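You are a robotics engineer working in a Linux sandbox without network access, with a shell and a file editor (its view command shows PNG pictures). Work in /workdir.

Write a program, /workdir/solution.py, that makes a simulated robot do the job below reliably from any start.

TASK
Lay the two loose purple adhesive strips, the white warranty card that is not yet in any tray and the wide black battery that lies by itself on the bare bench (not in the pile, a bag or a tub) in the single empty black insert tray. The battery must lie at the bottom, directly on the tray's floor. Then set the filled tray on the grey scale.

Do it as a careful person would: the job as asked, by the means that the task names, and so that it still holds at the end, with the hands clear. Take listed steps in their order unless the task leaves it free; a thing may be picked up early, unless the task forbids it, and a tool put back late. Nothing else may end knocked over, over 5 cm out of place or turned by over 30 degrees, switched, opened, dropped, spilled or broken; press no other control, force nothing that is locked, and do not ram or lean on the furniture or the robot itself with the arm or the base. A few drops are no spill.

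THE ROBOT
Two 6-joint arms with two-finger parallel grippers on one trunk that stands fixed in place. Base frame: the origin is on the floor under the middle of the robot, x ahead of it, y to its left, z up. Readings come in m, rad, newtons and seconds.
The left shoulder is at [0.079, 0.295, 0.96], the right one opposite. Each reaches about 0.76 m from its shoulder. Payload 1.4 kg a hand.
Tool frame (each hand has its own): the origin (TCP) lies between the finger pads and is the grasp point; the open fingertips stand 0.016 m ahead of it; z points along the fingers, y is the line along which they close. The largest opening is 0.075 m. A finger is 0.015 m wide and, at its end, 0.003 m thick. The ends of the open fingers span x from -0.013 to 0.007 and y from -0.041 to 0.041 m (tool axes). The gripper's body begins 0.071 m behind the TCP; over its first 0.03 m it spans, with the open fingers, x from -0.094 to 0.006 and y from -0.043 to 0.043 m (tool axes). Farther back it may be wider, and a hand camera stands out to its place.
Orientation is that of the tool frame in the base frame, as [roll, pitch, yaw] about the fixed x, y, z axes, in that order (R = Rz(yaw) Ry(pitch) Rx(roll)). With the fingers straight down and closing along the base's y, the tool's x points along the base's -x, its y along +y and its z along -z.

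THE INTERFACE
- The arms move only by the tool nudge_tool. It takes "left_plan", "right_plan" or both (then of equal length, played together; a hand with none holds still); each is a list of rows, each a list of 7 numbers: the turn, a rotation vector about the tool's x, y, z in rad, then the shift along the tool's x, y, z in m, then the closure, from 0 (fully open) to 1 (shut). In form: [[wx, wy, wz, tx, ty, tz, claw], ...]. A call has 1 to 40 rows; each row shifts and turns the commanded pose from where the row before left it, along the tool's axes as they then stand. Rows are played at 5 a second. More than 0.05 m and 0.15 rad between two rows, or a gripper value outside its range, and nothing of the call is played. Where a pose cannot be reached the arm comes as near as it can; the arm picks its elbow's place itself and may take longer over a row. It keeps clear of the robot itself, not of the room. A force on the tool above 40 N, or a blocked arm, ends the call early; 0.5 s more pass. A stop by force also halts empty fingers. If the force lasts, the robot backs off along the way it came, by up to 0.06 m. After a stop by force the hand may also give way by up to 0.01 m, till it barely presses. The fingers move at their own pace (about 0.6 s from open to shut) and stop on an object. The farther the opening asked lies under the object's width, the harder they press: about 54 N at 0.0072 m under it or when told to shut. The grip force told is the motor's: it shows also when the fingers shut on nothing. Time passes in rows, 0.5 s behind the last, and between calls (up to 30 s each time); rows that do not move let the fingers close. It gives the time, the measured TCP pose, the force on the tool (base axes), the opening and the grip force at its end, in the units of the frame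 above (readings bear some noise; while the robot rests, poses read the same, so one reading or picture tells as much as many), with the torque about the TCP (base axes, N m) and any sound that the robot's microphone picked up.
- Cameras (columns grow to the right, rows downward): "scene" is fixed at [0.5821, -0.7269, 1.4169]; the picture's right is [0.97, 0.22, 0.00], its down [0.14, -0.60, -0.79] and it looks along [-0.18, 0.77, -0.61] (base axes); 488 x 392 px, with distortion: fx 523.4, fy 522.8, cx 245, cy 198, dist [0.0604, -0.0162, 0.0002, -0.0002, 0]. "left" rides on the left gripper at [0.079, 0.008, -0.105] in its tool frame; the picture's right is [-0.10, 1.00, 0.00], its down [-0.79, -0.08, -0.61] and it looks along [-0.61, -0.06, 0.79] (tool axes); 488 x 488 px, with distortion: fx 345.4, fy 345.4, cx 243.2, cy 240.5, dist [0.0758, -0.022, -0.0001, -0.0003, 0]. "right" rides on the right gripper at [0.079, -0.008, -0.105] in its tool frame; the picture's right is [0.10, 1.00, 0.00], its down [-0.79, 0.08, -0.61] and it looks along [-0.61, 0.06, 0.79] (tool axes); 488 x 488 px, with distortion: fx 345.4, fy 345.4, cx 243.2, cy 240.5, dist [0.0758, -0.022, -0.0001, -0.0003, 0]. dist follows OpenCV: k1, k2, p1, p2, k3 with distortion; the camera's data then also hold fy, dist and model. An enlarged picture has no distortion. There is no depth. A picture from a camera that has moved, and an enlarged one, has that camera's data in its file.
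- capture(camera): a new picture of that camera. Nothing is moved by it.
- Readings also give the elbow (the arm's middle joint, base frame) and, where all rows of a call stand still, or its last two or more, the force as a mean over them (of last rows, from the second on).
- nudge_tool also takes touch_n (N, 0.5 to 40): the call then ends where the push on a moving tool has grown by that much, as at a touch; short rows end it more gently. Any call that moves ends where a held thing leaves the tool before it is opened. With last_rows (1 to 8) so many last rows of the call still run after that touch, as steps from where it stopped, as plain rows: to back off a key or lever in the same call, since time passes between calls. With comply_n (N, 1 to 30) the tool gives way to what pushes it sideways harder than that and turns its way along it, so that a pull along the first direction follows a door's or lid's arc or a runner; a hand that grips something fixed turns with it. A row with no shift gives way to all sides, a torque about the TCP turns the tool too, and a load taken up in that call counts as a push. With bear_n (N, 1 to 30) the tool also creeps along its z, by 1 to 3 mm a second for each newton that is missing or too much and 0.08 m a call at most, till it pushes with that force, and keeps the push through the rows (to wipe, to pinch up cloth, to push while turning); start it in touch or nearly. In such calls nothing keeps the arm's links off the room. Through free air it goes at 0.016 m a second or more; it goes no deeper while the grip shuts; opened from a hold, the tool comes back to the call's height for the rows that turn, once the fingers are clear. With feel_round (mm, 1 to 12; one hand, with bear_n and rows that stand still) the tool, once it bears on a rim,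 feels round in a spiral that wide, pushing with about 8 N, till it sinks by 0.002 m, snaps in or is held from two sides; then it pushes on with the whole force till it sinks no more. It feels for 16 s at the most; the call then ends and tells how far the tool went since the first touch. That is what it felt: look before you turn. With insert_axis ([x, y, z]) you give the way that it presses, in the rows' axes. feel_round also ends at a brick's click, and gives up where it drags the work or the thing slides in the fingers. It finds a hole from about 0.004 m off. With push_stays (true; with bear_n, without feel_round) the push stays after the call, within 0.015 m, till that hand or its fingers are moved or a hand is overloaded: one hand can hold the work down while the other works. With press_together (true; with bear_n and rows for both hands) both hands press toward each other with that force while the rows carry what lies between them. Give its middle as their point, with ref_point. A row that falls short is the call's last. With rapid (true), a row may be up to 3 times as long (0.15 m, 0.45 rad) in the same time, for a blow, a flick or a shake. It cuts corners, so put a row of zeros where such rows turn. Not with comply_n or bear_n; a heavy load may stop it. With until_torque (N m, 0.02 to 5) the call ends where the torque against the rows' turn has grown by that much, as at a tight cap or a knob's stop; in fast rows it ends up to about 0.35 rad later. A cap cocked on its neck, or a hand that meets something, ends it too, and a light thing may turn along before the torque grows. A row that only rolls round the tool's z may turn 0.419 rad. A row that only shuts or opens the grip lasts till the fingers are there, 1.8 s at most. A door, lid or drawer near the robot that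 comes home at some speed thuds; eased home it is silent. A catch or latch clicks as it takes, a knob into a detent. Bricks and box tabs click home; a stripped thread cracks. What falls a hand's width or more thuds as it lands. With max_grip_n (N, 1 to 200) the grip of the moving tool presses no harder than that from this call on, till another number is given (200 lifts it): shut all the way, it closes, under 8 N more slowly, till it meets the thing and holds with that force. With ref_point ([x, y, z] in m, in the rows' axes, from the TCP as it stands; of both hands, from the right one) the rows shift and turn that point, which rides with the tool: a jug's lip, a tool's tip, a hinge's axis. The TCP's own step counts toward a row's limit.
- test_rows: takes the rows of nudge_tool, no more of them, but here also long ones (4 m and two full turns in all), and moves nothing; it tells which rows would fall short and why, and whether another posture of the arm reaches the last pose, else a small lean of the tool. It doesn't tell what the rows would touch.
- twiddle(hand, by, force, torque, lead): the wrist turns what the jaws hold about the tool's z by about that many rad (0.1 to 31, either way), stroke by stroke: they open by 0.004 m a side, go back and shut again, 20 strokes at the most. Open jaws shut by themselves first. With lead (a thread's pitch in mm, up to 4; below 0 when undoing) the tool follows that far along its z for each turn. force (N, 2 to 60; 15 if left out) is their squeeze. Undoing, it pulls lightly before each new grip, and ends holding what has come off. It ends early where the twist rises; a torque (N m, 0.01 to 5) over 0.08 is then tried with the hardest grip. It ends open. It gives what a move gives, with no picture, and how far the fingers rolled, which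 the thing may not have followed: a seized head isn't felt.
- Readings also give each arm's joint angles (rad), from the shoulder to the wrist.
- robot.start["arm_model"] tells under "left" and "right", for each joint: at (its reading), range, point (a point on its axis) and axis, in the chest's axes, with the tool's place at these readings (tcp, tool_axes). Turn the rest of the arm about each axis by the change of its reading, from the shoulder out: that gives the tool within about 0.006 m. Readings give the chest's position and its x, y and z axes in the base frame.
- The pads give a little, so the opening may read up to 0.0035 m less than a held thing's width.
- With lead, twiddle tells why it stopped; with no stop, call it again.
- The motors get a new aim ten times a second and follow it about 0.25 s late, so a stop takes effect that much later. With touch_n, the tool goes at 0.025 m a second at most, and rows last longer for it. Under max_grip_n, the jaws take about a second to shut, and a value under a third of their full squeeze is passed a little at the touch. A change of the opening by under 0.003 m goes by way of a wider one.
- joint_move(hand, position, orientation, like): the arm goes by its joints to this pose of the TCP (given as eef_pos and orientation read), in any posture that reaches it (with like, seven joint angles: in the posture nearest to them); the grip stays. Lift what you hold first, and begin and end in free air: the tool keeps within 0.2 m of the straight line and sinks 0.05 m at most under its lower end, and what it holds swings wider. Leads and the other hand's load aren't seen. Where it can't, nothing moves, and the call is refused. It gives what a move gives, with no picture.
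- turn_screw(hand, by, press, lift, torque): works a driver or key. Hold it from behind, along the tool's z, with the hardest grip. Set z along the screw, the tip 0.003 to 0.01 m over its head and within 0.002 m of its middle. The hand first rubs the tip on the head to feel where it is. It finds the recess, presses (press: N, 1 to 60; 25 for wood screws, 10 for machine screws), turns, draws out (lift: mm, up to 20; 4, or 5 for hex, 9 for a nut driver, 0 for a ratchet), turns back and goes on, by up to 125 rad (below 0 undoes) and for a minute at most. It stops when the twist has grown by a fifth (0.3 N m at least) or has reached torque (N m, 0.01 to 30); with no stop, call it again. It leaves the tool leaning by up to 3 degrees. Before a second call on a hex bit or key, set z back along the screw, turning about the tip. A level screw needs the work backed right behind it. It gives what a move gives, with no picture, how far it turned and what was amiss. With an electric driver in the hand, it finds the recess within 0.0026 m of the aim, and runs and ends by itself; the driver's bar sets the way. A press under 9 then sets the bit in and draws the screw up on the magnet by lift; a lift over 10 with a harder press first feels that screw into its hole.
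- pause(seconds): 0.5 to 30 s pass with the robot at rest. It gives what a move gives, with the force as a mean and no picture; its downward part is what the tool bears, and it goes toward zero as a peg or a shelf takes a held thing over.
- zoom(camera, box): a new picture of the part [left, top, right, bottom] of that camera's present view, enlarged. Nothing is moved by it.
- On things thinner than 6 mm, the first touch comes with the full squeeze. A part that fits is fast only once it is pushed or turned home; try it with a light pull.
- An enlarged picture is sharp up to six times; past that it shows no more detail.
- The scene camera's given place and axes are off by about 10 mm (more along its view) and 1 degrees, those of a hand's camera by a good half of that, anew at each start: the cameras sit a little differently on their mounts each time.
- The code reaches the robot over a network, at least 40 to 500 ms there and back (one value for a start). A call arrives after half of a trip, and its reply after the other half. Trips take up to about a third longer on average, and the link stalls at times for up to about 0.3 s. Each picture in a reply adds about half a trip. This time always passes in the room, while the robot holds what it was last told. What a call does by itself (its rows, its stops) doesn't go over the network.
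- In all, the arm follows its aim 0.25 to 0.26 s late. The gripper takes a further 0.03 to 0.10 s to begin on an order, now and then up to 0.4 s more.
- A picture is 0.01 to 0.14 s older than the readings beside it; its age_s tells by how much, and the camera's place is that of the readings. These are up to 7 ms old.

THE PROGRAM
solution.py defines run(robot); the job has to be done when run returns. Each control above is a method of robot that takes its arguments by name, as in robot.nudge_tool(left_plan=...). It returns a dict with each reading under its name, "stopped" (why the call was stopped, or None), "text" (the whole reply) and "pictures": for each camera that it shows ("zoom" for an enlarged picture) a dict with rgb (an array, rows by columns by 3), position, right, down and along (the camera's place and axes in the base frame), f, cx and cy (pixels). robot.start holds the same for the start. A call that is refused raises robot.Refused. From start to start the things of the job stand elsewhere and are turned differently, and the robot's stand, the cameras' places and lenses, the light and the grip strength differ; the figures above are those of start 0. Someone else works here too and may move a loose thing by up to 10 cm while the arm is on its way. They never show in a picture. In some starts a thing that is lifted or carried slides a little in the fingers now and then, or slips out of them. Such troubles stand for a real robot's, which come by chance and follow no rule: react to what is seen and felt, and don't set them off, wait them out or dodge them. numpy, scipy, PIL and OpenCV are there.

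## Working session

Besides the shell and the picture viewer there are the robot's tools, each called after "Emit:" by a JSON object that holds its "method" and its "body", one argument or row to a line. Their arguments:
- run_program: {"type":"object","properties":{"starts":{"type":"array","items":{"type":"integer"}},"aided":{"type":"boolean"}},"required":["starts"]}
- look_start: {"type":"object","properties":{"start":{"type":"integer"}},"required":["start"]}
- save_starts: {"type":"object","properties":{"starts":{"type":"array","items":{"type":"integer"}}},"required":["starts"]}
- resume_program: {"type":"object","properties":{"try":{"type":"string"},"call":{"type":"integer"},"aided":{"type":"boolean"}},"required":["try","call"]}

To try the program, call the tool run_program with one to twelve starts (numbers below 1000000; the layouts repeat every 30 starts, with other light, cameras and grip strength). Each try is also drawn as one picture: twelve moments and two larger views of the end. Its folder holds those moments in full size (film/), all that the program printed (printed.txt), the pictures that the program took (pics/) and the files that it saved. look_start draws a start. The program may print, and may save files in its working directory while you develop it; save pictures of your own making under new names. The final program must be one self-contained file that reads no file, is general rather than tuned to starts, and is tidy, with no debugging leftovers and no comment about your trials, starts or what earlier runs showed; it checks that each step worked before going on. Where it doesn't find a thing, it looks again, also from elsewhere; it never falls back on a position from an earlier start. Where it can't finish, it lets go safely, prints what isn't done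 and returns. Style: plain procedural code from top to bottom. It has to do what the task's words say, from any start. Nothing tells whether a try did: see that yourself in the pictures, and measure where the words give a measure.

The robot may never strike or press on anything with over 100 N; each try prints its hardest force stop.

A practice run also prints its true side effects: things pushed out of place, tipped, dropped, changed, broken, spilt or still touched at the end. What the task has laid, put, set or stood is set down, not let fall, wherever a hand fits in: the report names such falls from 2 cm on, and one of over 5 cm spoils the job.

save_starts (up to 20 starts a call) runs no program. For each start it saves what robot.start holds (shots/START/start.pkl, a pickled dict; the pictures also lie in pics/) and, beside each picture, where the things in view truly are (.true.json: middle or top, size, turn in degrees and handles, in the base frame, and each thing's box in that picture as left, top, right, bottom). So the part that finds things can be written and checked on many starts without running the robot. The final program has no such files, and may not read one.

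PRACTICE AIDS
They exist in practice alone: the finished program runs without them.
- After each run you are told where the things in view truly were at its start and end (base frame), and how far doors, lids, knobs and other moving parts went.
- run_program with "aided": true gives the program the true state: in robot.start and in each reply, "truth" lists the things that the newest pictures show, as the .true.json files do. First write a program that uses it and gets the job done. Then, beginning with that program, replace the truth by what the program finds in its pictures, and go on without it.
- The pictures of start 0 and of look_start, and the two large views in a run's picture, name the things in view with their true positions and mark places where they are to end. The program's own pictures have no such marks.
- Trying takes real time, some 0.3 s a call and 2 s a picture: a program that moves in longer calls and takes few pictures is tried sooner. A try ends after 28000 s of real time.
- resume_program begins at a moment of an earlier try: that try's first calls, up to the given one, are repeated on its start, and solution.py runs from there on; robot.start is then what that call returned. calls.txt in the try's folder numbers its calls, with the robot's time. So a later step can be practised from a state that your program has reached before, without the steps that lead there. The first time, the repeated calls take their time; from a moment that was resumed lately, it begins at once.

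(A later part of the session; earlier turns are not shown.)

Emit:
{"method": "run_program", "body": {
  "starts": [23,25,26,28],
  "aided": true
}}

```text
start 23: the program ran to its end; ended at 170 s after 91 calls; force stops 0; side effects: none; picture: runs/034_start23/film.png
truly, at the start (base frame, m): wide battery middle [0.445, -0.021, 0.762], turned -45.0 degrees; insert top [0.324, 0.115, 0.762], turned -45.0 degrees; adhesive strip middle [0.498, 0.145, 0.76], its own corners [[0.467, 0.139, 0.76], [0.486, 0.116, 0.76], [0.53, 0.151, 0.76], [0.511, 0.174, 0.76]], 100% lying open; adhesive strip middle [0.534, 0.117, 0.76], its own corners [[0.504, 0.106, 0.76], [0.527, 0.086, 0.76], [0.564, 0.128, 0.76], [0.541, 0.148, 0.76]], 100% lying open; warranty card middle [0.452, 0.198, 0.76], its own corners [[0.405, 0.191, 0.76], [0.454, 0.15, 0.76], [0.5, 0.205, 0.76], [0.451, 0.246, 0.76]], 100% lying open; insert tray middle [0.325, 0.113, 0.767], turned -45.0 degrees; check scale middle [0.605, -0.189, 0.769], turned 134.0 degrees; check scale tare button middle [0.614, -0.109, 0.779], slid to -0.0 (shut 0.0, open 0.002); phone battery middle [0.531, 0.405, 0.821], turned -173.0 degrees; phone battery middle [0.533, 0.406, 0.816], turned -170.0 degrees; phone battery middle [0.532, 0.401, 0.807], turned -165.0 degrees; phone battery middle [0.61, 0.062, 0.765], turned 45.0 degrees; phone battery middle [0.533, 0.405, 0.812], turned -169.0 degrees; phone battery middle [0.536, 0.403, 0.803], turned -164.0 degrees; phone battery middle [0.535, 0.398, 0.794], turned -156.0 degrees; returns tub middle [0.626, 0.046, 0.785], turned -45.0 degrees
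truly, at the end (base frame, m): wide battery middle [0.376, 0.051, 0.775], turned -45.0 degrees; insert top [0.324, 0.115, 0.762], turned -45.0 degrees; adhesive strip middle [0.498, 0.145, 0.76], its own corners [[0.467, 0.139, 0.76], [0.486, 0.116, 0.76], [0.53, 0.151, 0.76], [0.511, 0.174, 0.76]], 100% lying open; adhesive strip middle [0.534, 0.117, 0.76], its own corners [[0.504, 0.106, 0.76], [0.527, 0.086, 0.76], [0.564, 0.128, 0.76], [0.541, 0.148, 0.76]], 100% lying open; warranty card middle [0.452, 0.198, 0.76], its own corners [[0.405, 0.191, 0.76], [0.454, 0.15, 0.76], [0.5, 0.205, 0.76], [0.451, 0.246, 0.76]], 100% lying open; insert tray middle [0.325, 0.113, 0.767], turned -45.0 degrees; check scale middle [0.605, -0.189, 0.769], turned 134.0 degrees; phone battery middle [0.531, 0.405, 0.821], turned -173.0 degrees; phone battery middle [0.537, 0.439, 0.825], turned -89.0 degrees; phone battery middle [0.533, 0.406, 0.816], turned -170.0 degrees; phone battery middle [0.533, 0.405, 0.812], turned -169.0 degrees; phone battery middle [0.532, 0.401, 0.807], turned -165.0 degrees; phone battery middle [0.536, 0.403, 0.803], turned -164.0 degrees; phone battery middle [0.536, 0.403, 0.798], turned -163.0 degrees; phone battery middle [0.535, 0.398, 0.794], turned -156.0 degrees; phone battery middle [0.536, 0.397, 0.789], turned -157.0 degrees
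truly, parts that move: check scale tare button slides from 0 (shut) to 2 (open) mm: -0 at the start, -0 to -0 on the way, -0 at the end
Stopped: the tray is not to be seen. Not done: battery in the tray, card in the tray, strips in the tray, tray on the scale.

start 25: the program ran to its end; ended at 162 s after 106 calls; force stops 0; side effects: none; picture: runs/034_start25/film.png
truly, at the start (base frame, m): wide battery middle [0.516, -0.092, 0.762], turned -45.0 degrees; insert top [0.395, 0.044, 0.762], turned -45.0 degrees; adhesive strip middle [0.569, 0.074, 0.76], its own corners [[0.538, 0.068, 0.76], [0.557, 0.045, 0.76], [0.6, 0.08, 0.76], [0.582, 0.104, 0.76]], 100% lying open; adhesive strip middle [0.605, 0.046, 0.76], its own corners [[0.575, 0.035, 0.76], [0.598, 0.015, 0.76], [0.634, 0.057, 0.76], [0.612, 0.077, 0.76]], 100% lying open; warranty card middle [0.523, 0.127, 0.76], its own corners [[0.476, 0.12, 0.76], [0.525, 0.079, 0.76], [0.571, 0.134, 0.76], [0.522, 0.175, 0.76]], 100% lying open; insert tray middle [0.396, 0.042, 0.767], turned -45.0 degrees; check scale middle [0.645, -0.279, 0.769], turned 136.0 degrees; phone battery middle [0.601, 0.334, 0.821], turned -173.0 degrees; phone battery middle [0.604, 0.335, 0.816], turned -170.0 degrees; phone battery middle [0.603, 0.33, 0.807], turned -165.0 degrees; phone battery middle [0.604, 0.334, 0.812], turned -169.0 degrees; phone battery middle [0.606, 0.332, 0.803], turned -164.0 degrees; phone battery middle [0.606, 0.327, 0.794], turned -156.0 degrees; phone battery middle [0.607, 0.332, 0.798], turned -163.0 degrees; phone battery middle [0.607, 0.326, 0.789], turned -157.0 degrees; phone battery middle [0.607, 0.324, 0.785], turned -157.0 degrees
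truly, at the end (base frame, m): wide battery middle [0.472, -0.036, 0.772], turned -45.0 degrees; insert top [0.394, 0.044, 0.762], turned -45.0 degrees; adhesive strip middle [0.569, 0.074, 0.76], its own corners [[0.538, 0.068, 0.76], [0.557, 0.045, 0.76], [0.6, 0.08, 0.76], [0.582, 0.104, 0.76]], 100% lying open; adhesive strip middle [0.605, 0.046, 0.76], its own corners [[0.575, 0.035, 0.76], [0.598, 0.015, 0.76], [0.634, 0.057, 0.76], [0.612, 0.077, 0.76]], 100% lying open; warranty card middle [0.523, 0.127, 0.76], its own corners [[0.476, 0.12, 0.76], [0.525, 0.079, 0.76], [0.571, 0.134, 0.76], [0.522, 0.175, 0.76]], 100% lying open; insert tray middle [0.396, 0.043, 0.767], turned -45.0 degrees; check scale middle [0.645, -0.279, 0.769], turned 136.0 degrees; front filled anti-static bag middle [0.272, 0.599, 0.764]; phone battery middle [0.608, 0.368, 0.825], turned -89.0 degrees; phone battery middle [0.601, 0.334, 0.821], turned -173.0 degrees; phone battery middle [0.604, 0.335, 0.816], turned -170.0 degrees; phone battery middle [0.604, 0.334, 0.812], turned -169.0 degrees; phone battery middle [0.603, 0.33, 0.807], turned -165.0 degrees; filled anti-static bag middle [0.247, 0.71, 0.764]; phone battery middle [0.606, 0.332, 0.803], turned -164.0 degrees; phone battery middle [0.607, 0.332, 0.798], turned -163.0 degrees
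truly, parts that move: check scale tare button slides from 0 (shut) to 2 (open) mm: -0 at the start, -0 to -0 on the way, -0 at the end
Stopped: the tray is not to be seen. Not done: battery in the tray, card in the tray, strips in the tray, tray on the scale.

start 26: the program ran to its end; ended at 151 s after 88 calls; force stops 0; side effects: none; picture: runs/034_start26/film.png
truly, at the start (base frame, m): wide battery middle [0.481, -0.057, 0.762], turned -45.0 degrees; insert top [0.359, 0.079, 0.762], turned -45.0 degrees; adhesive strip middle [0.534, 0.11, 0.76], its own corners [[0.503, 0.104, 0.76], [0.522, 0.08, 0.76], [0.565, 0.116, 0.76], [0.546, 0.139, 0.76]], 100% lying open; adhesive strip middle [0.569, 0.081, 0.76], its own corners [[0.54, 0.07, 0.76], [0.562, 0.05, 0.76], [0.599, 0.093, 0.76], [0.576, 0.112, 0.76]], 100% lying open; warranty card middle [0.488, 0.163, 0.76], its own corners [[0.44, 0.156, 0.76], [0.489, 0.114, 0.76], [0.536, 0.17, 0.76], [0.487, 0.211, 0.76]], 100% lying open; insert tray middle [0.361, 0.078, 0.767], turned -45.0 degrees; check scale middle [0.642, -0.32, 0.769], turned -52.0 degrees; check scale tare button middle [0.625, -0.399, 0.779], slid to -0.0 (shut 0.0, open 0.002); phone battery middle [0.566, 0.37, 0.821], turned -173.0 degrees; phone battery middle [0.568, 0.37, 0.816], turned -170.0 degrees; phone battery middle [0.567, 0.366, 0.807], turned -165.0 degrees; phone battery middle [0.569, 0.369, 0.812], turned -169.0 degrees; phone battery middle [0.571, 0.367, 0.803], turned -164.0 degrees; phone battery middle [0.571, 0.363, 0.794], turned -156.0 degrees; phone battery middle [0.571, 0.367, 0.798], turned -163.0 degrees; phone battery middle [0.571, 0.361, 0.789], turned -157.0 degrees
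truly, at the end (base frame, m): wide battery middle [0.424, 0.014, 0.776], turned -47.0 degrees; insert top [0.359, 0.079, 0.762], turned -45.0 degrees; adhesive strip middle [0.534, 0.11, 0.76], its own corners [[0.503, 0.104, 0.76], [0.522, 0.08, 0.76], [0.565, 0.116, 0.76], [0.546, 0.139, 0.76]], 100% lying open; adhesive strip middle [0.569, 0.081, 0.76], its own corners [[0.54, 0.07, 0.76], [0.562, 0.05, 0.76], [0.599, 0.093, 0.76], [0.576, 0.112, 0.76]], 100% lying open; warranty card middle [0.488, 0.163, 0.76], its own corners [[0.44, 0.156, 0.76], [0.489, 0.114, 0.76], [0.536, 0.17, 0.76], [0.487, 0.211, 0.76]], 100% lying open; insert tray middle [0.361, 0.078, 0.767], turned -45.0 degrees; check scale middle [0.642, -0.32, 0.769], turned -52.0 degrees; front filled anti-static bag middle [0.237, 0.634, 0.764]; phone battery middle [0.566, 0.37, 0.821], turned -173.0 degrees; phone battery middle [0.573, 0.403, 0.825], turned -89.0 degrees; phone battery middle [0.568, 0.37, 0.816], turned -170.0 degrees; phone battery middle [0.569, 0.369, 0.812], turned -169.0 degrees; phone battery middle [0.567, 0.366, 0.807], turned -165.0 degrees; phone battery middle [0.571, 0.367, 0.803], turned -164.0 degrees; insert tray middle [0.448, 0.651, 0.807], turned -49.0 degrees; phone battery middle [0.571, 0.367, 0.798], turned -163.0 degrees
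truly, parts that move: check scale tare button slides from 0 (shut) to 2 (open) mm: -0 at the start, -0 to -0 on the way, -0 at the end
Stopped: the hand cannot be lined up with the tray. Not done: battery in the tray, card in the tray, strips in the tray, tray on the scale.

start 28: the program ran to its end; ended at 305 s after 185 calls; force stops 0; side effects: none; picture: runs/034_start28/film.png
truly, at the start (base frame, m): wide battery middle [0.481, -0.056, 0.762], turned -45.0 degrees; insert top [0.359, 0.079, 0.762], turned -45.0 degrees; adhesive strip middle [0.534, 0.11, 0.76], its own corners [[0.503, 0.104, 0.76], [0.522, 0.081, 0.76], [0.565, 0.116, 0.76], [0.546, 0.139, 0.76]], 100% lying open; adhesive strip middle [0.569, 0.082, 0.76], its own corners [[0.54, 0.07, 0.76], [0.562, 0.051, 0.76], [0.599, 0.093, 0.76], [0.576, 0.113, 0.76]], 100% lying open; warranty card middle [0.488, 0.163, 0.76], its own corners [[0.44, 0.156, 0.76], [0.489, 0.115, 0.76], [0.535, 0.17, 0.76], [0.486, 0.211, 0.76]], 100% lying open; insert tray middle [0.361, 0.078, 0.767], turned -45.0 degrees; check scale middle [0.6, -0.222, 0.769], turned -17.0 degrees; phone battery middle [0.566, 0.37, 0.821], turned -173.0 degrees; phone battery middle [0.567, 0.366, 0.807], turned -165.0 degrees; phone battery middle [0.568, 0.37, 0.816], turned -170.0 degrees; phone battery middle [0.569, 0.369, 0.812], turned -169.0 degrees; phone battery middle [0.571, 0.367, 0.803], turned -164.0 degrees; phone battery middle [0.571, 0.363, 0.794], turned -156.0 degrees; phone battery middle [0.571, 0.361, 0.789], turned -157.0 degrees; phone battery middle [0.571, 0.367, 0.798], turned -163.0 degrees; phone battery middle [0.571, 0.359, 0.785], turned -157.0 degrees
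truly, at the end (base frame, m): wide battery middle [0.405, 0.022, 0.773], turned -45.0 degrees; insert top [0.359, 0.079, 0.762], turned -45.0 degrees; adhesive strip middle [0.534, 0.11, 0.76], its own corners [[0.503, 0.104, 0.76], [0.522, 0.081, 0.76], [0.565, 0.116, 0.76], [0.546, 0.139, 0.76]], 100% lying open; adhesive strip middle [0.569, 0.082, 0.76], its own corners [[0.54, 0.07, 0.76], [0.562, 0.051, 0.76], [0.599, 0.093, 0.76], [0.576, 0.113, 0.76]], 100% lying open; warranty card middle [0.488, 0.163, 0.76], its own corners [[0.44, 0.156, 0.76], [0.489, 0.115, 0.76], [0.535, 0.17, 0.76], [0.486, 0.211, 0.76]], 100% lying open; insert tray middle [0.361, 0.078, 0.767], turned -45.0 degrees; check scale middle [0.6, -0.222, 0.769], turned -17.0 degrees; front filled anti-static bag middle [0.237, 0.634, 0.764]; short battery middle [0.567, 0.421, 0.821], turned -81.0 degrees; phone battery middle [0.566, 0.37, 0.821], turned -173.0 degrees; phone battery middle [0.573, 0.403, 0.825], turned -89.0 degrees; phone battery middle [0.568, 0.37, 0.816], turned -170.0 degrees; phone battery middle [0.569, 0.369, 0.812], turned -169.0 degrees; phone battery middle [0.567, 0.366, 0.807], turned -165.0 degrees; phone battery middle [0.571, 0.367, 0.803], turned -164.0 degrees; phone battery middle [0.571, 0.367, 0.798], turned -163.0 degrees
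truly, parts that move: check scale tare button slides from 0 (shut) to 2 (open) mm: -0 at the start, -0 to -0 on the way, -0 at the end
Stopped: the tray is not to be seen. Not done: battery in the tray, card in the tray, strips in the tray, tray on the scale.
```

```bash
cd /workdir && ls && wc -l src/*.py && cat build.sh && cat dev/x12.py
```

```text
__pycache__
build.sh
dev
pics
runs
shots
solution.py
src
start0
tools
view
  111 src/a_head.py
  287 src/b_vision.py
  189 src/c_arm.py
  207 src/d_look.py
  249 src/e_fill.py
  194 src/f_weigh.py
   30 src/g_run.py
   68 src/z_dev.py
 1335 total
#!/bin/bash
# usage: build.sh [dev file]
cd /workdir
if [ -n "$1" ]; then cat src/[a-g]_*.py $1 src/z_dev.py > solution.py; else cat src/[a-g]_*.py src/z_dev.py > solution.py; fi
python -m py_compile solution.py

# injected drops
import os
PLANS={0:{'battery':(0.065,0.004),'card':(0.0,0.03),'strip':(0.02,0.028),'tray':0.55},
       1:{'battery':(0.11,0.006),'card':(0.0,0.05),'strip':(0.03,0.036),'tray':0.4},
       2:{'battery':(0.085,0.008),'card':(0.01,0.036),'strip':(0.0,0.022),'tray':0.7},
       3:{'battery':(0.043,0.0),'card':(0.0,0.02),'strip':(0.04,0.05),'tray':0.15}}
INJ={}
def plan_now():
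    if not INJ:
        d=os.getcwd(); k=int(d.split('start')[-1]) if 'start' in d else int(state['robot'].start['left_eef_pos'][0]*1e4)
        INJ.update(PLANS[k%4]); INJ['x']=1
    return INJ
_line_up=line_up
def line_up(hand,tilt,ahead):
    kind=state[hand]['holding']
    if kind in plan_now():
        a,b=INJ.pop(kind); heading=headings_at(hand,state['tray'],tilt)[0]
        go(hand,at_height(state['tray']['at']+a*along(heading)+b*along(heading+np.pi/2),CARRY),attitude(heading,tilt),0.005)
        grip(hand,WIDE if kind=='battery' else 0.068,0.006); grip(hand,PINCH[kind]); log('INJECT',kind)
    return _line_up(hand,tilt,ahead)
_carry=carry
def carry(hand,plan,tubs,err):
    if 'tray' in plan_now():
        f=INJ.pop('tray'); side,heading,tilt,goal,last=plan
        via=turning_place(hand,state['tray']['at'],goal,tubs)
        if _carry(hand,(side,heading,tilt,via+f*(goal-via),last),tubs,err):
            grip(hand,STRADDLE); grip(hand,0); log('INJECT tray')
        return False
    return _carry(hand,plan,tubs,err)
```

```bash
cd /workdir && cat src/a_head.py src/b_vision.py
```

```text
"""Fill the empty insert tray (battery, warranty card, two strips) and set it on the scale."""
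import cv2
import numpy as np
from scipy.optimize import least_squares
from scipy.spatial.transform import Rotation

BENCH = 0.76
UP = np.array([0.0, 0.0, 1.0])
OTHER = {"left": "right", "right": "left"}

# Of each thing: length, width, height of its top, height of its lower edge, corner radius.
SHAPE = {
    "tray": (0.187, 0.100, 0.013, 0.0, 0.012),
    "scale": (0.170, 0.160, 0.018, 0.013, 0.024),
    "battery": (0.098, 0.056, 0.004, 0.0, 0.005),
    "card": (0.072, 0.064, 0.0, 0.0, 0.004),
    "strip": (0.056, 0.030, 0.0, 0.0, 0.004),
}
FLOOR = (0.166, 0.083)  # the inside of the tray
RIM = 0.004  # how far inside the tray's outline the top of its rim lies
FLANGE = 0.002  # by which the tray's foot stands out beyond its walls
BUTTON = np.array([0.063, 0.0514, 0.018])  # the scale's tare button, in the scale's frame

# How well a patch of a picture must match a thing to count as one.
LEAST = {"tray": 0.72, "scale": 0.6, "battery": 0.75, "card": 0.65, "strip": 0.5}

# The point between the fingertips, in the tool frame. All poses below are of this point.
TIP = np.array([0.003, 0.0, 0.016])
WIDE = 0.075
BITE = 0.002  # how far ahead of that point the fingertips meet a thing's edge

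# The openings at which the fingers hold and free each thing, and how far it then stands out
# ahead of the fingertips and above them.
PINCH = {"battery": 0.045, "card": 0.046, "strip": 0.045}
RELEASE = {"battery": 0.064, "card": 0.069, "strip": 0.063}
HELD = {"battery": (0.053, 0.003), "card": (0.044, 0.02), "strip": (0.023, 0.02)}
CARRY = 0.035

# The tray is carried by an end wall: how far that is from its middle, the opening with which
# the fingers straddle it, and how high it is lifted.
WALL = 0.087
STRADDLE = 0.028
LIFT = 0.044

state = {}


class Unfinished(Exception):
    """The job cannot be taken further."""


# ---------------------------------------------------------------- geometry

def turn(vector):
    return cv2.Rodrigues(np.asarray(vector, float))[0]


def turn_between(a, b):
    """The rotation vector, in the axes of a, that takes a to b."""
    return Rotation.from_matrix(a.T @ b).as_rotvec()


def along(angle):
    return np.array([np.cos(angle), np.sin(angle), 0.0])


def wrapped(angle, period=2 * np.pi):
    return (angle + period / 2) % period - period / 2


def at_height(point, height):
    return np.array([point[0], point[1], BENCH + height])


def attitude(heading, tilt):
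    """Fingers down and closing level, leaning by tilt toward heading."""
    return turn(heading * UP) @ turn([0, -tilt, 0]) @ np.diag([-1.0, 1.0, -1.0])


def local(thing, points):
    """Points in the frame of a thing, whose x runs along its length."""
    return (points - thing["at"]) @ turn(thing["yaw"] * UP)


def placed(thing, points):
    """Points of a thing's own frame in the base frame."""
    return thing["at"] + np.asarray(points) @ turn(thing["yaw"] * UP).T


def box(thing, half_length, half_width, low, high):
    """The corners of a box round the middle of a thing."""
    return placed(thing, [[x, y, z] for x in (-half_length, half_length) for y in (-half_width, half_width)
                          for z in (low, high)])


def grid(centre, yaw, half_length, half_width, step):
    x, y = np.meshgrid(np.arange(-half_length, half_length + step / 2, step),
                       np.arange(-half_width, half_width + step / 2, step), indexing="ij")
    return centre + x[..., None] * along(yaw) + y[..., None] * along(yaw + np.pi / 2)


def top_of(thing):
    """Points all over a thing, one to a square millimetre."""
    return grid(thing["at"], thing["yaw"], *np.divide(SHAPE[thing["kind"]][:2], 2), 0.001).reshape(-1, 3)


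def outside(thing, points):
    """How far points lie outside the outline of a thing, seen from above."""
    return (np.abs(local(thing, points)[..., :2]) - np.array(SHAPE[thing["kind"]][:2]) / 2).max(-1)


# ---------------------------------------------------------------- pictures

def greenness(rgb):
    return (rgb[..., 1] - np.maximum(rgb[..., 0], rgb[..., 2])) / (rgb[..., 1] + 20)


def ramp(value, low, high):
    return np.clip((value - low) / (high - low), 0, 1)


def view_of(picture):
    """A picture with its camera, and how much each pixel looks like the bench or a thing."""
    rgb = picture["rgb"].astype(np.float32)
    soft = cv2.GaussianBlur(rgb, (0, 0), 0.8)
    green = ramp(greenness(soft), 0.06, 0.17)
    level = np.median(soft[..., 1][green > 0.9]) if (green > 0.9).sum() > 500 else 85.0
    low, high = soft.min(-1), soft.max(-1)
    violet = (np.minimum(soft[..., 0], soft[..., 2]) - soft[..., 1]) / (soft[..., 1] + 20)
    purple = ramp(violet, 0.04, 0.12)
    white = ramp(cv2.dilate(low, np.ones((3, 3))) / level, 1.2, 1.5) * ramp(low / (high + 1), 0.55, 0.7)
    vivid = (1 - green) * (1 - purple) * ramp(high - low, 60, 90)
    plain = (1 - green) * (1 - purple) - vivid
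    return {
        "rgb": rgb,
        "eye": np.array(picture["position"], float),
        "axes": np.array([picture["right"], picture["down"], picture["along"]], float).T,
        "focal": np.array([picture["f"], picture.get("fy", picture["f"])]),
        "centre": np.array([picture["cx"], picture["cy"]]),
        "bend": picture.get("dist", (0, 0))[:2],
        "free": np.ones(green.shape, np.float32),
        "green": green,
        "purple": purple,
        "vivid": vivid,
        "dark": (1 - green) * ramp(high / level, 1.35, 0.75),
        "tray": 1 - green - vivid,
        "battery": plain * (1 - 0.2 * white),
        "scale": plain * ramp(low / (high + 1), 0.55, 0.7) * ramp(high / level, 0.7, 1.0),
        "card": white * (1 - purple),
        "strip": np.maximum(purple, white),
    }


def bulge(view, flat):
    square = np.minimum((flat ** 2).sum(-1, keepdims=True), 2.0)
    return 1 + view["bend"][0] * square + view["bend"][1] * square ** 2


def project(view, points):
    seen = (points - view["eye"]) @ view["axes"]
    flat = seen[..., :2] / np.maximum(seen[..., 2:], 1e-4)
    return flat * bulge(view, flat) * view["focal"] + view["centre"]


def ray(view, pixel):
    flat = bent = (pixel - view["centre"]) / view["focal"]
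    for _ in range(5):
        flat = bent / bulge(view, flat)
    return view["axes"] @ np.r_[flat, 1.0]


def sample(image, pixels):
    """The image at a 2-D array of pixel places; zero beyond its border."""
    pixels = np.clip(pixels, -9, 9999).astype(np.float32)
    return cv2.remap(image.astype(np.float32), pixels[..., 0], pixels[..., 1], cv2.INTER_LINEAR)


def hide(view, corners):
    """Marks the part of a view that a convex body covers."""
    pixels = project(view, corners).clip(-3000, 3000).astype(np.int32)
    hull = cv2.convexHull(pixels)
    cv2.fillConvexPoly(view["free"], hull, 0)
    cv2.polylines(view["free"], [hull], True, 0, 9)


def share(view, colour, points):
    """The share of the visible points that show a colour."""
    pixels = project(view, points)
    free = sample(view["free"], pixels)
    return (sample(view[colour], pixels) * free).sum() / (free.sum() + 1e-6)


# ---------------------------------------------------------------- finding things

def candidates(view, kind, centre, radius, least):
    """Rectangles of a thing's size and colour with green bench round them, best first.
    Less of it need be in view where it lies as it was last seen."""
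    length, width, height, under, _ = SHAPE[kind]
    step = 0.002 if length < 0.1 else 0.003
    half = round((radius + length / 2 + 0.012) / step)
    points = grid(at_height(centre, (height + under) / 2), 0, half * step, half * step, step)
    pixels = project(view, points)
    reach = points - view["eye"]
    free = sample(view["free"], pixels) * (-reach[..., 2] > 0.4 * np.linalg.norm(reach, axis=-1))
    layers = np.dstack([sample(view[kind], pixels) * free, sample(view["green"], pixels) * free, free])

    def total(image, margin):
        size = [int((side + 2 * margin) / step / 2) * 2 + 1 for side in (width, length)]
        return cv2.boxFilter(image, -1, size, normalize=False, borderType=cv2.BORDER_CONSTANT), size[0] * size[1]

    known = [(thing["yaw"], ramp(np.linalg.norm(points[..., :2] - thing["at"][:2], axis=-1), 0.035, 0))
             for thing in state["seen"] if thing["kind"] == kind][:3]
    best = np.zeros(free.shape, np.float32)
    best_yaw = np.zeros(free.shape, np.float32)
    slack = 0.002 + length / 60
    for degrees in range(0, 180, 4):
        matrix = cv2.getRotationMatrix2D((half, half), -degrees, 1)
        turned = cv2.warpAffine(layers.astype(np.float32), matrix, free.shape)
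        inner = total(turned, -slack / 2)[0]
        (near, near_area), (far, far_area) = total(turned, slack), total(turned, slack + 0.006)
        ring = far - near
        both = np.dstack([inner[..., 0] / (inner[..., 2] + 3) * ring[..., 1] / (ring[..., 2] + 1),
                          ring[..., 2] / (far_area - near_area)])
        score, visible = cv2.split(cv2.warpAffine(both, matrix, free.shape, flags=cv2.WARP_INVERSE_MAP | cv2.INTER_LINEAR))
        expected = np.zeros(free.shape)
        for yaw, nearness in known:
            if abs(wrapped(np.radians(degrees) - yaw, np.pi)) < 0.2:
                expected = np.maximum(expected, nearness)
        score *= ramp(visible + 0.25 * (expected > 0), 0.4, 0.55) * (0.9 + 0.1 * visible) * (1 + 0.1 * expected)
        best_yaw[score > best] = np.radians(degrees)
        best = np.maximum(best, score)
    best[np.linalg.norm(points[..., :2] - centre[:2], axis=-1) > radius] = 0
    found = []
    while best.max() > least and len(found) < 3:
        index = np.unravel_index(best.argmax(), best.shape)
        thing = {"kind": kind, "at": at_height(points[index], 0), "yaw": float(best_yaw[index]),
                 "score": float(best[index])}
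        found.append(thing)
        best[outside(thing, points) < width / 4] = 0
    return found


def silhouette(thing, eye):
    """Points on the straight sides of a thing's outline as seen from eye, and their normals."""
    length, width, height, under, corner = SHAPE[thing["kind"]]
    inset = FLANGE if thing["kind"] == "tray" else 0
    eye = local(thing, eye)
    points, normals = [], []
    for side in range(4):
        normal, tangent = along(side * np.pi / 2), along((side + 1) * np.pi / 2)
        out, span = (width / 2, length / 2) if side % 2 else (length / 2, width / 2)
        upper = (out - inset - eye @ normal) / (eye[2] - height) > (out - eye @ normal) / (eye[2] - under)
        middle = normal * (out - inset) + height * UP if upper else normal * out + under * UP
        for offset in np.linspace(corner - span, span - corner, int(np.clip(span / 0.002, 8, 25))):
            points.append(middle + offset * tangent)
            normals.append(normal)
    return np.array(points), np.array(normals)


def edges(view, thing, model, reach):
    """Searches across a thing's outline for the place where its colour ends. Gives for each
    point whether that was found, whether it is in view, its pixel and the way across."""
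    points, normals = model
    pixels = project(view, placed(thing, points))
    tangent = project(view, placed(thing, points + 1e-3 * np.cross(normals, UP))) - pixels
    across = tangent[:, ::-1] * [1, -1] / (np.linalg.norm(tangent, axis=1, keepdims=True) + 1e-9)
    across *= np.sign(((project(view, placed(thing, points + 1e-3 * normals)) - pixels) * across).sum(1))[:, None]
    steps = np.arange(-reach - 4, reach + 4.1, 0.5)
    lines = pixels[:, None] + steps[:, None] * across[:, None]
    window = np.lib.stride_tricks.sliding_window_view
    alike = window(sample(view[thing["kind"]], lines), 17, axis=1)
    free = window(sample(view["free"], lines), 17, axis=1).min(-1) > 0.99
    fall = (alike[..., :7].mean(-1) - alike[..., 10:].mean(-1)) * free
    best = (fall - 0.3 * np.abs(steps[8:-8]) / reach).argmax(1)
    rows = np.arange(len(points))
    piece = window(sample(view["rgb"], lines), 17, axis=1)[rows, best]
    inner, change = piece[..., :3].mean(-1), piece[..., -3:].mean(-1) - piece[..., :3].mean(-1)
    mix = np.einsum("nck,nc->nk", piece - inner[..., None], change) / ((change ** 2).sum(1)[:, None] + 1e-6)
    offset = steps[best + 8] + 0.5 * (8.5 - mix.clip(0, 1).sum(1))
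    return fall[rows, best] > 0.45, free[:, free.shape[1] // 2], pixels + offset[:, None] * across, across


def leaned(view, pivot, change):
    """The view after its camera is tipped about pivot and raised."""
    tip = turn([change[0], change[1], 0])
    return dict(view, eye=pivot + tip @ (view["eye"] - pivot) + change[2] * UP, axes=tip @ view["axes"])


def fit(view, pivot, things):
    """Fits the outlines of things, and with them the camera's lean and height over the bench."""
    first = np.r_[0, 0, 0, np.ravel([[*thing["at"][:2], thing["yaw"]] for thing in things])]
    spread = np.r_[0.03, 0.03, 0.005, [0.01, 0.01, 0.2] * len(things)]
    models = [silhouette(thing, view["eye"]) for thing in things]

    def moved(x):
        return [dict(thing, at=at_height(own, 0), yaw=own[2]) for thing, own in zip(things, x[3:].reshape(-1, 3))]

    def gaps(x):
        camera = leaned(view, pivot, x)
        return [((project(camera, placed(thing, model[0])) - pixels) * across).sum(1) * found
                for thing, model, (found, _, pixels, across) in zip(moved(x), models, seen)]

    def misfit(x):
        soft = max(1.0, reach / 4)
        return np.r_[soft * np.arcsinh(np.concatenate(gaps(x)) / soft), (x - first) / spread]

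    x = first
    for reach in (45, 18, 9, 5, 3):
        seen = [edges(leaned(view, pivot, x), thing, model, min(reach, round(250 * SHAPE[thing["kind"]][0])))
                for thing, model in zip(moved(x), models)]
        x = least_squares(misfit, x, x_scale=spread, max_nfev=20).x
    fitted = moved(x)
    for thing, gap, (found, shown, _, _) in zip(fitted, gaps(x), seen):
        thing["match"] = (found & shown & (np.abs(gap) < 1.5)).sum() / max(shown.sum(), 12)
        thing["shown"] = shown.mean()
    return x[:3], fitted


def face_front(view, pivot, scale):
    """Turns a sighting of the scale by quarter turns till its dark digits and button are in front."""
    change, (fitted,) = fit(view, pivot, [scale])

    def darkness(quarters):
        turned = dict(fitted, yaw=fitted["yaw"] + quarters * np.pi / 2)
        front = grid(placed(turned, [0.059, 0.02, BUTTON[2]]), turned["yaw"], 0.014, 0.042, 0.001)
        pixels = project(leaned(view, pivot, change), front)
        light = sample(view["rgb"][..., 1], pixels)
        free = sample(view["free"], pixels) > 0.99
        return ((light < 0.7 * np.percentile(light, 75)) * free * (1 - sample(view["green"], pixels))).mean()

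    second, best = sorted((darkness(quarters), quarters) for quarters in range(4))[-2:]
    return dict(scale, yaw=scale["yaw"] + best[1] * np.pi / 2, faced=best[0] > 0.02 + 1.5 * second[0])


def fine_print(view, points):
    """What is printed on a grid of points, as if seen from straight above."""
    pixels = project(view, points)
    free = sample(view["free"], pixels)
    light = np.log(sample(view["rgb"][..., 1], pixels) + 30) * free
    sharp, dull = (cv2.GaussianBlur(light, (0, 0), s) / (cv2.GaussianBlur(free, (0, 0), s) + 1e-3) for s in (0.7, 2))
    return np.tanh(20 * (sharp - dull) * free)


def with_print(view, thing):
    """A thing together with what is printed on it, by millimetres."""
    length, width, height = SHAPE[thing["kind"]][:3]
    margin = 0.003 if thing["kind"] == "card" else -0.003
    points = grid(at_height(thing["at"], height), thing["yaw"], length / 2 + margin, width / 2 + margin, 0.001)
    return dict(thing, print=fine_print(view, points))


def by_print(view, thing, centre, reach):
    """The place within reach of centre that is most like a thing's print, or None."""
    half = round(1000 * reach) + len(thing["print"]) // 2
    grain = np.random.default_rng(0).normal(0, 0.2, (2 * half + 1, 2 * half + 1)).astype(np.float32)
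    sightings = []
    for height in (0.005, 0.013):
        whole = fine_print(view, grid(at_height(centre, height), 0, half / 1000, half / 1000, 0.001))
        for degrees in range(0, 360, 2):
            turned = cv2.warpAffine(whole, cv2.getRotationMatrix2D((half, half), -degrees, 1), whole.shape)
            scores = cv2.matchTemplate(turned + grain, thing["print"], cv2.TM_CCOEFF_NORMED)
            _, score, _, corner = cv2.minMaxLoc(scores)
            frame = {"at": at_height(centre, 0), "yaw": np.radians(degrees)}
            middle = (corner[::-1] + np.array(thing["print"].shape) // 2 - half) / 1000
            sightings.append(dict(thing, at=placed(frame, [*middle, 0]), yaw=frame["yaw"], score=score, askew=True))
    best = max(sightings, key=lambda sighting: sighting["score"])
    return best if best["score"] > (0.5 if thing["kind"] == "strip" else 0.42) else None


def by_walls(view, centre, reach, height):
    """The tray within reach of centre, known by its dark walls whatever it stands on, or None."""
    points = grid(at_height(centre, height), 0, reach + 0.11, reach + 0.11, 0.002)
    pixels = project(view, points)
    dark = (sample(view["dark"], pixels) - 0.4) * sample(view["free"], pixels)
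    sightings = []
    for yaw in np.radians(np.arange(0, 180, 3)):
        tray = {"kind": "tray", "at": points[55, 55], "yaw": yaw, "askew": True}
        distance = outside(tray, points[:111, :111])
        walls, beyond = np.abs(distance + 0.006) < 0.006, np.abs(distance - 0.006) < 0.005
        pattern = (walls / walls.sum() - beyond / beyond.sum()).astype(np.float32)
        _, score, _, (column, row) = cv2.minMaxLoc(cv2.matchTemplate(dark, pattern, cv2.TM_CCORR))
        sightings.append(dict(tray, at=at_height(points[row + 55, column + 55], 0), score=score))
    best = max(sightings, key=lambda sighting: sighting["score"])
    return best if best["score"] > 0.27 else None


def overhang(view, tray):
    """The points of a sheet that lies over the tray's rim or close by it, beyond the floor."""
    points = grid(tray["at"] + 0.01 * UP, tray["yaw"], 0.2, 0.15, 0.001)
    distance = outside(tray, points)
    sheet = sample(view["strip"] * view["free"], project(view, points)) > 0.5
    sheet = cv2.morphologyEx(sheet.astype(np.uint8), cv2.MORPH_CLOSE, np.ones((3, 3))) * (distance > -RIM)
    count, labels = cv2.connectedComponents(cv2.morphologyEx(sheet, cv2.MORPH_OPEN, np.ones((9, 9))))
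    for label in range(1, count):
        blob = labels == label
        if distance[blob].min() < 0.015 and 150 < blob.sum() < 6000:
            return points[blob]
    return None
```

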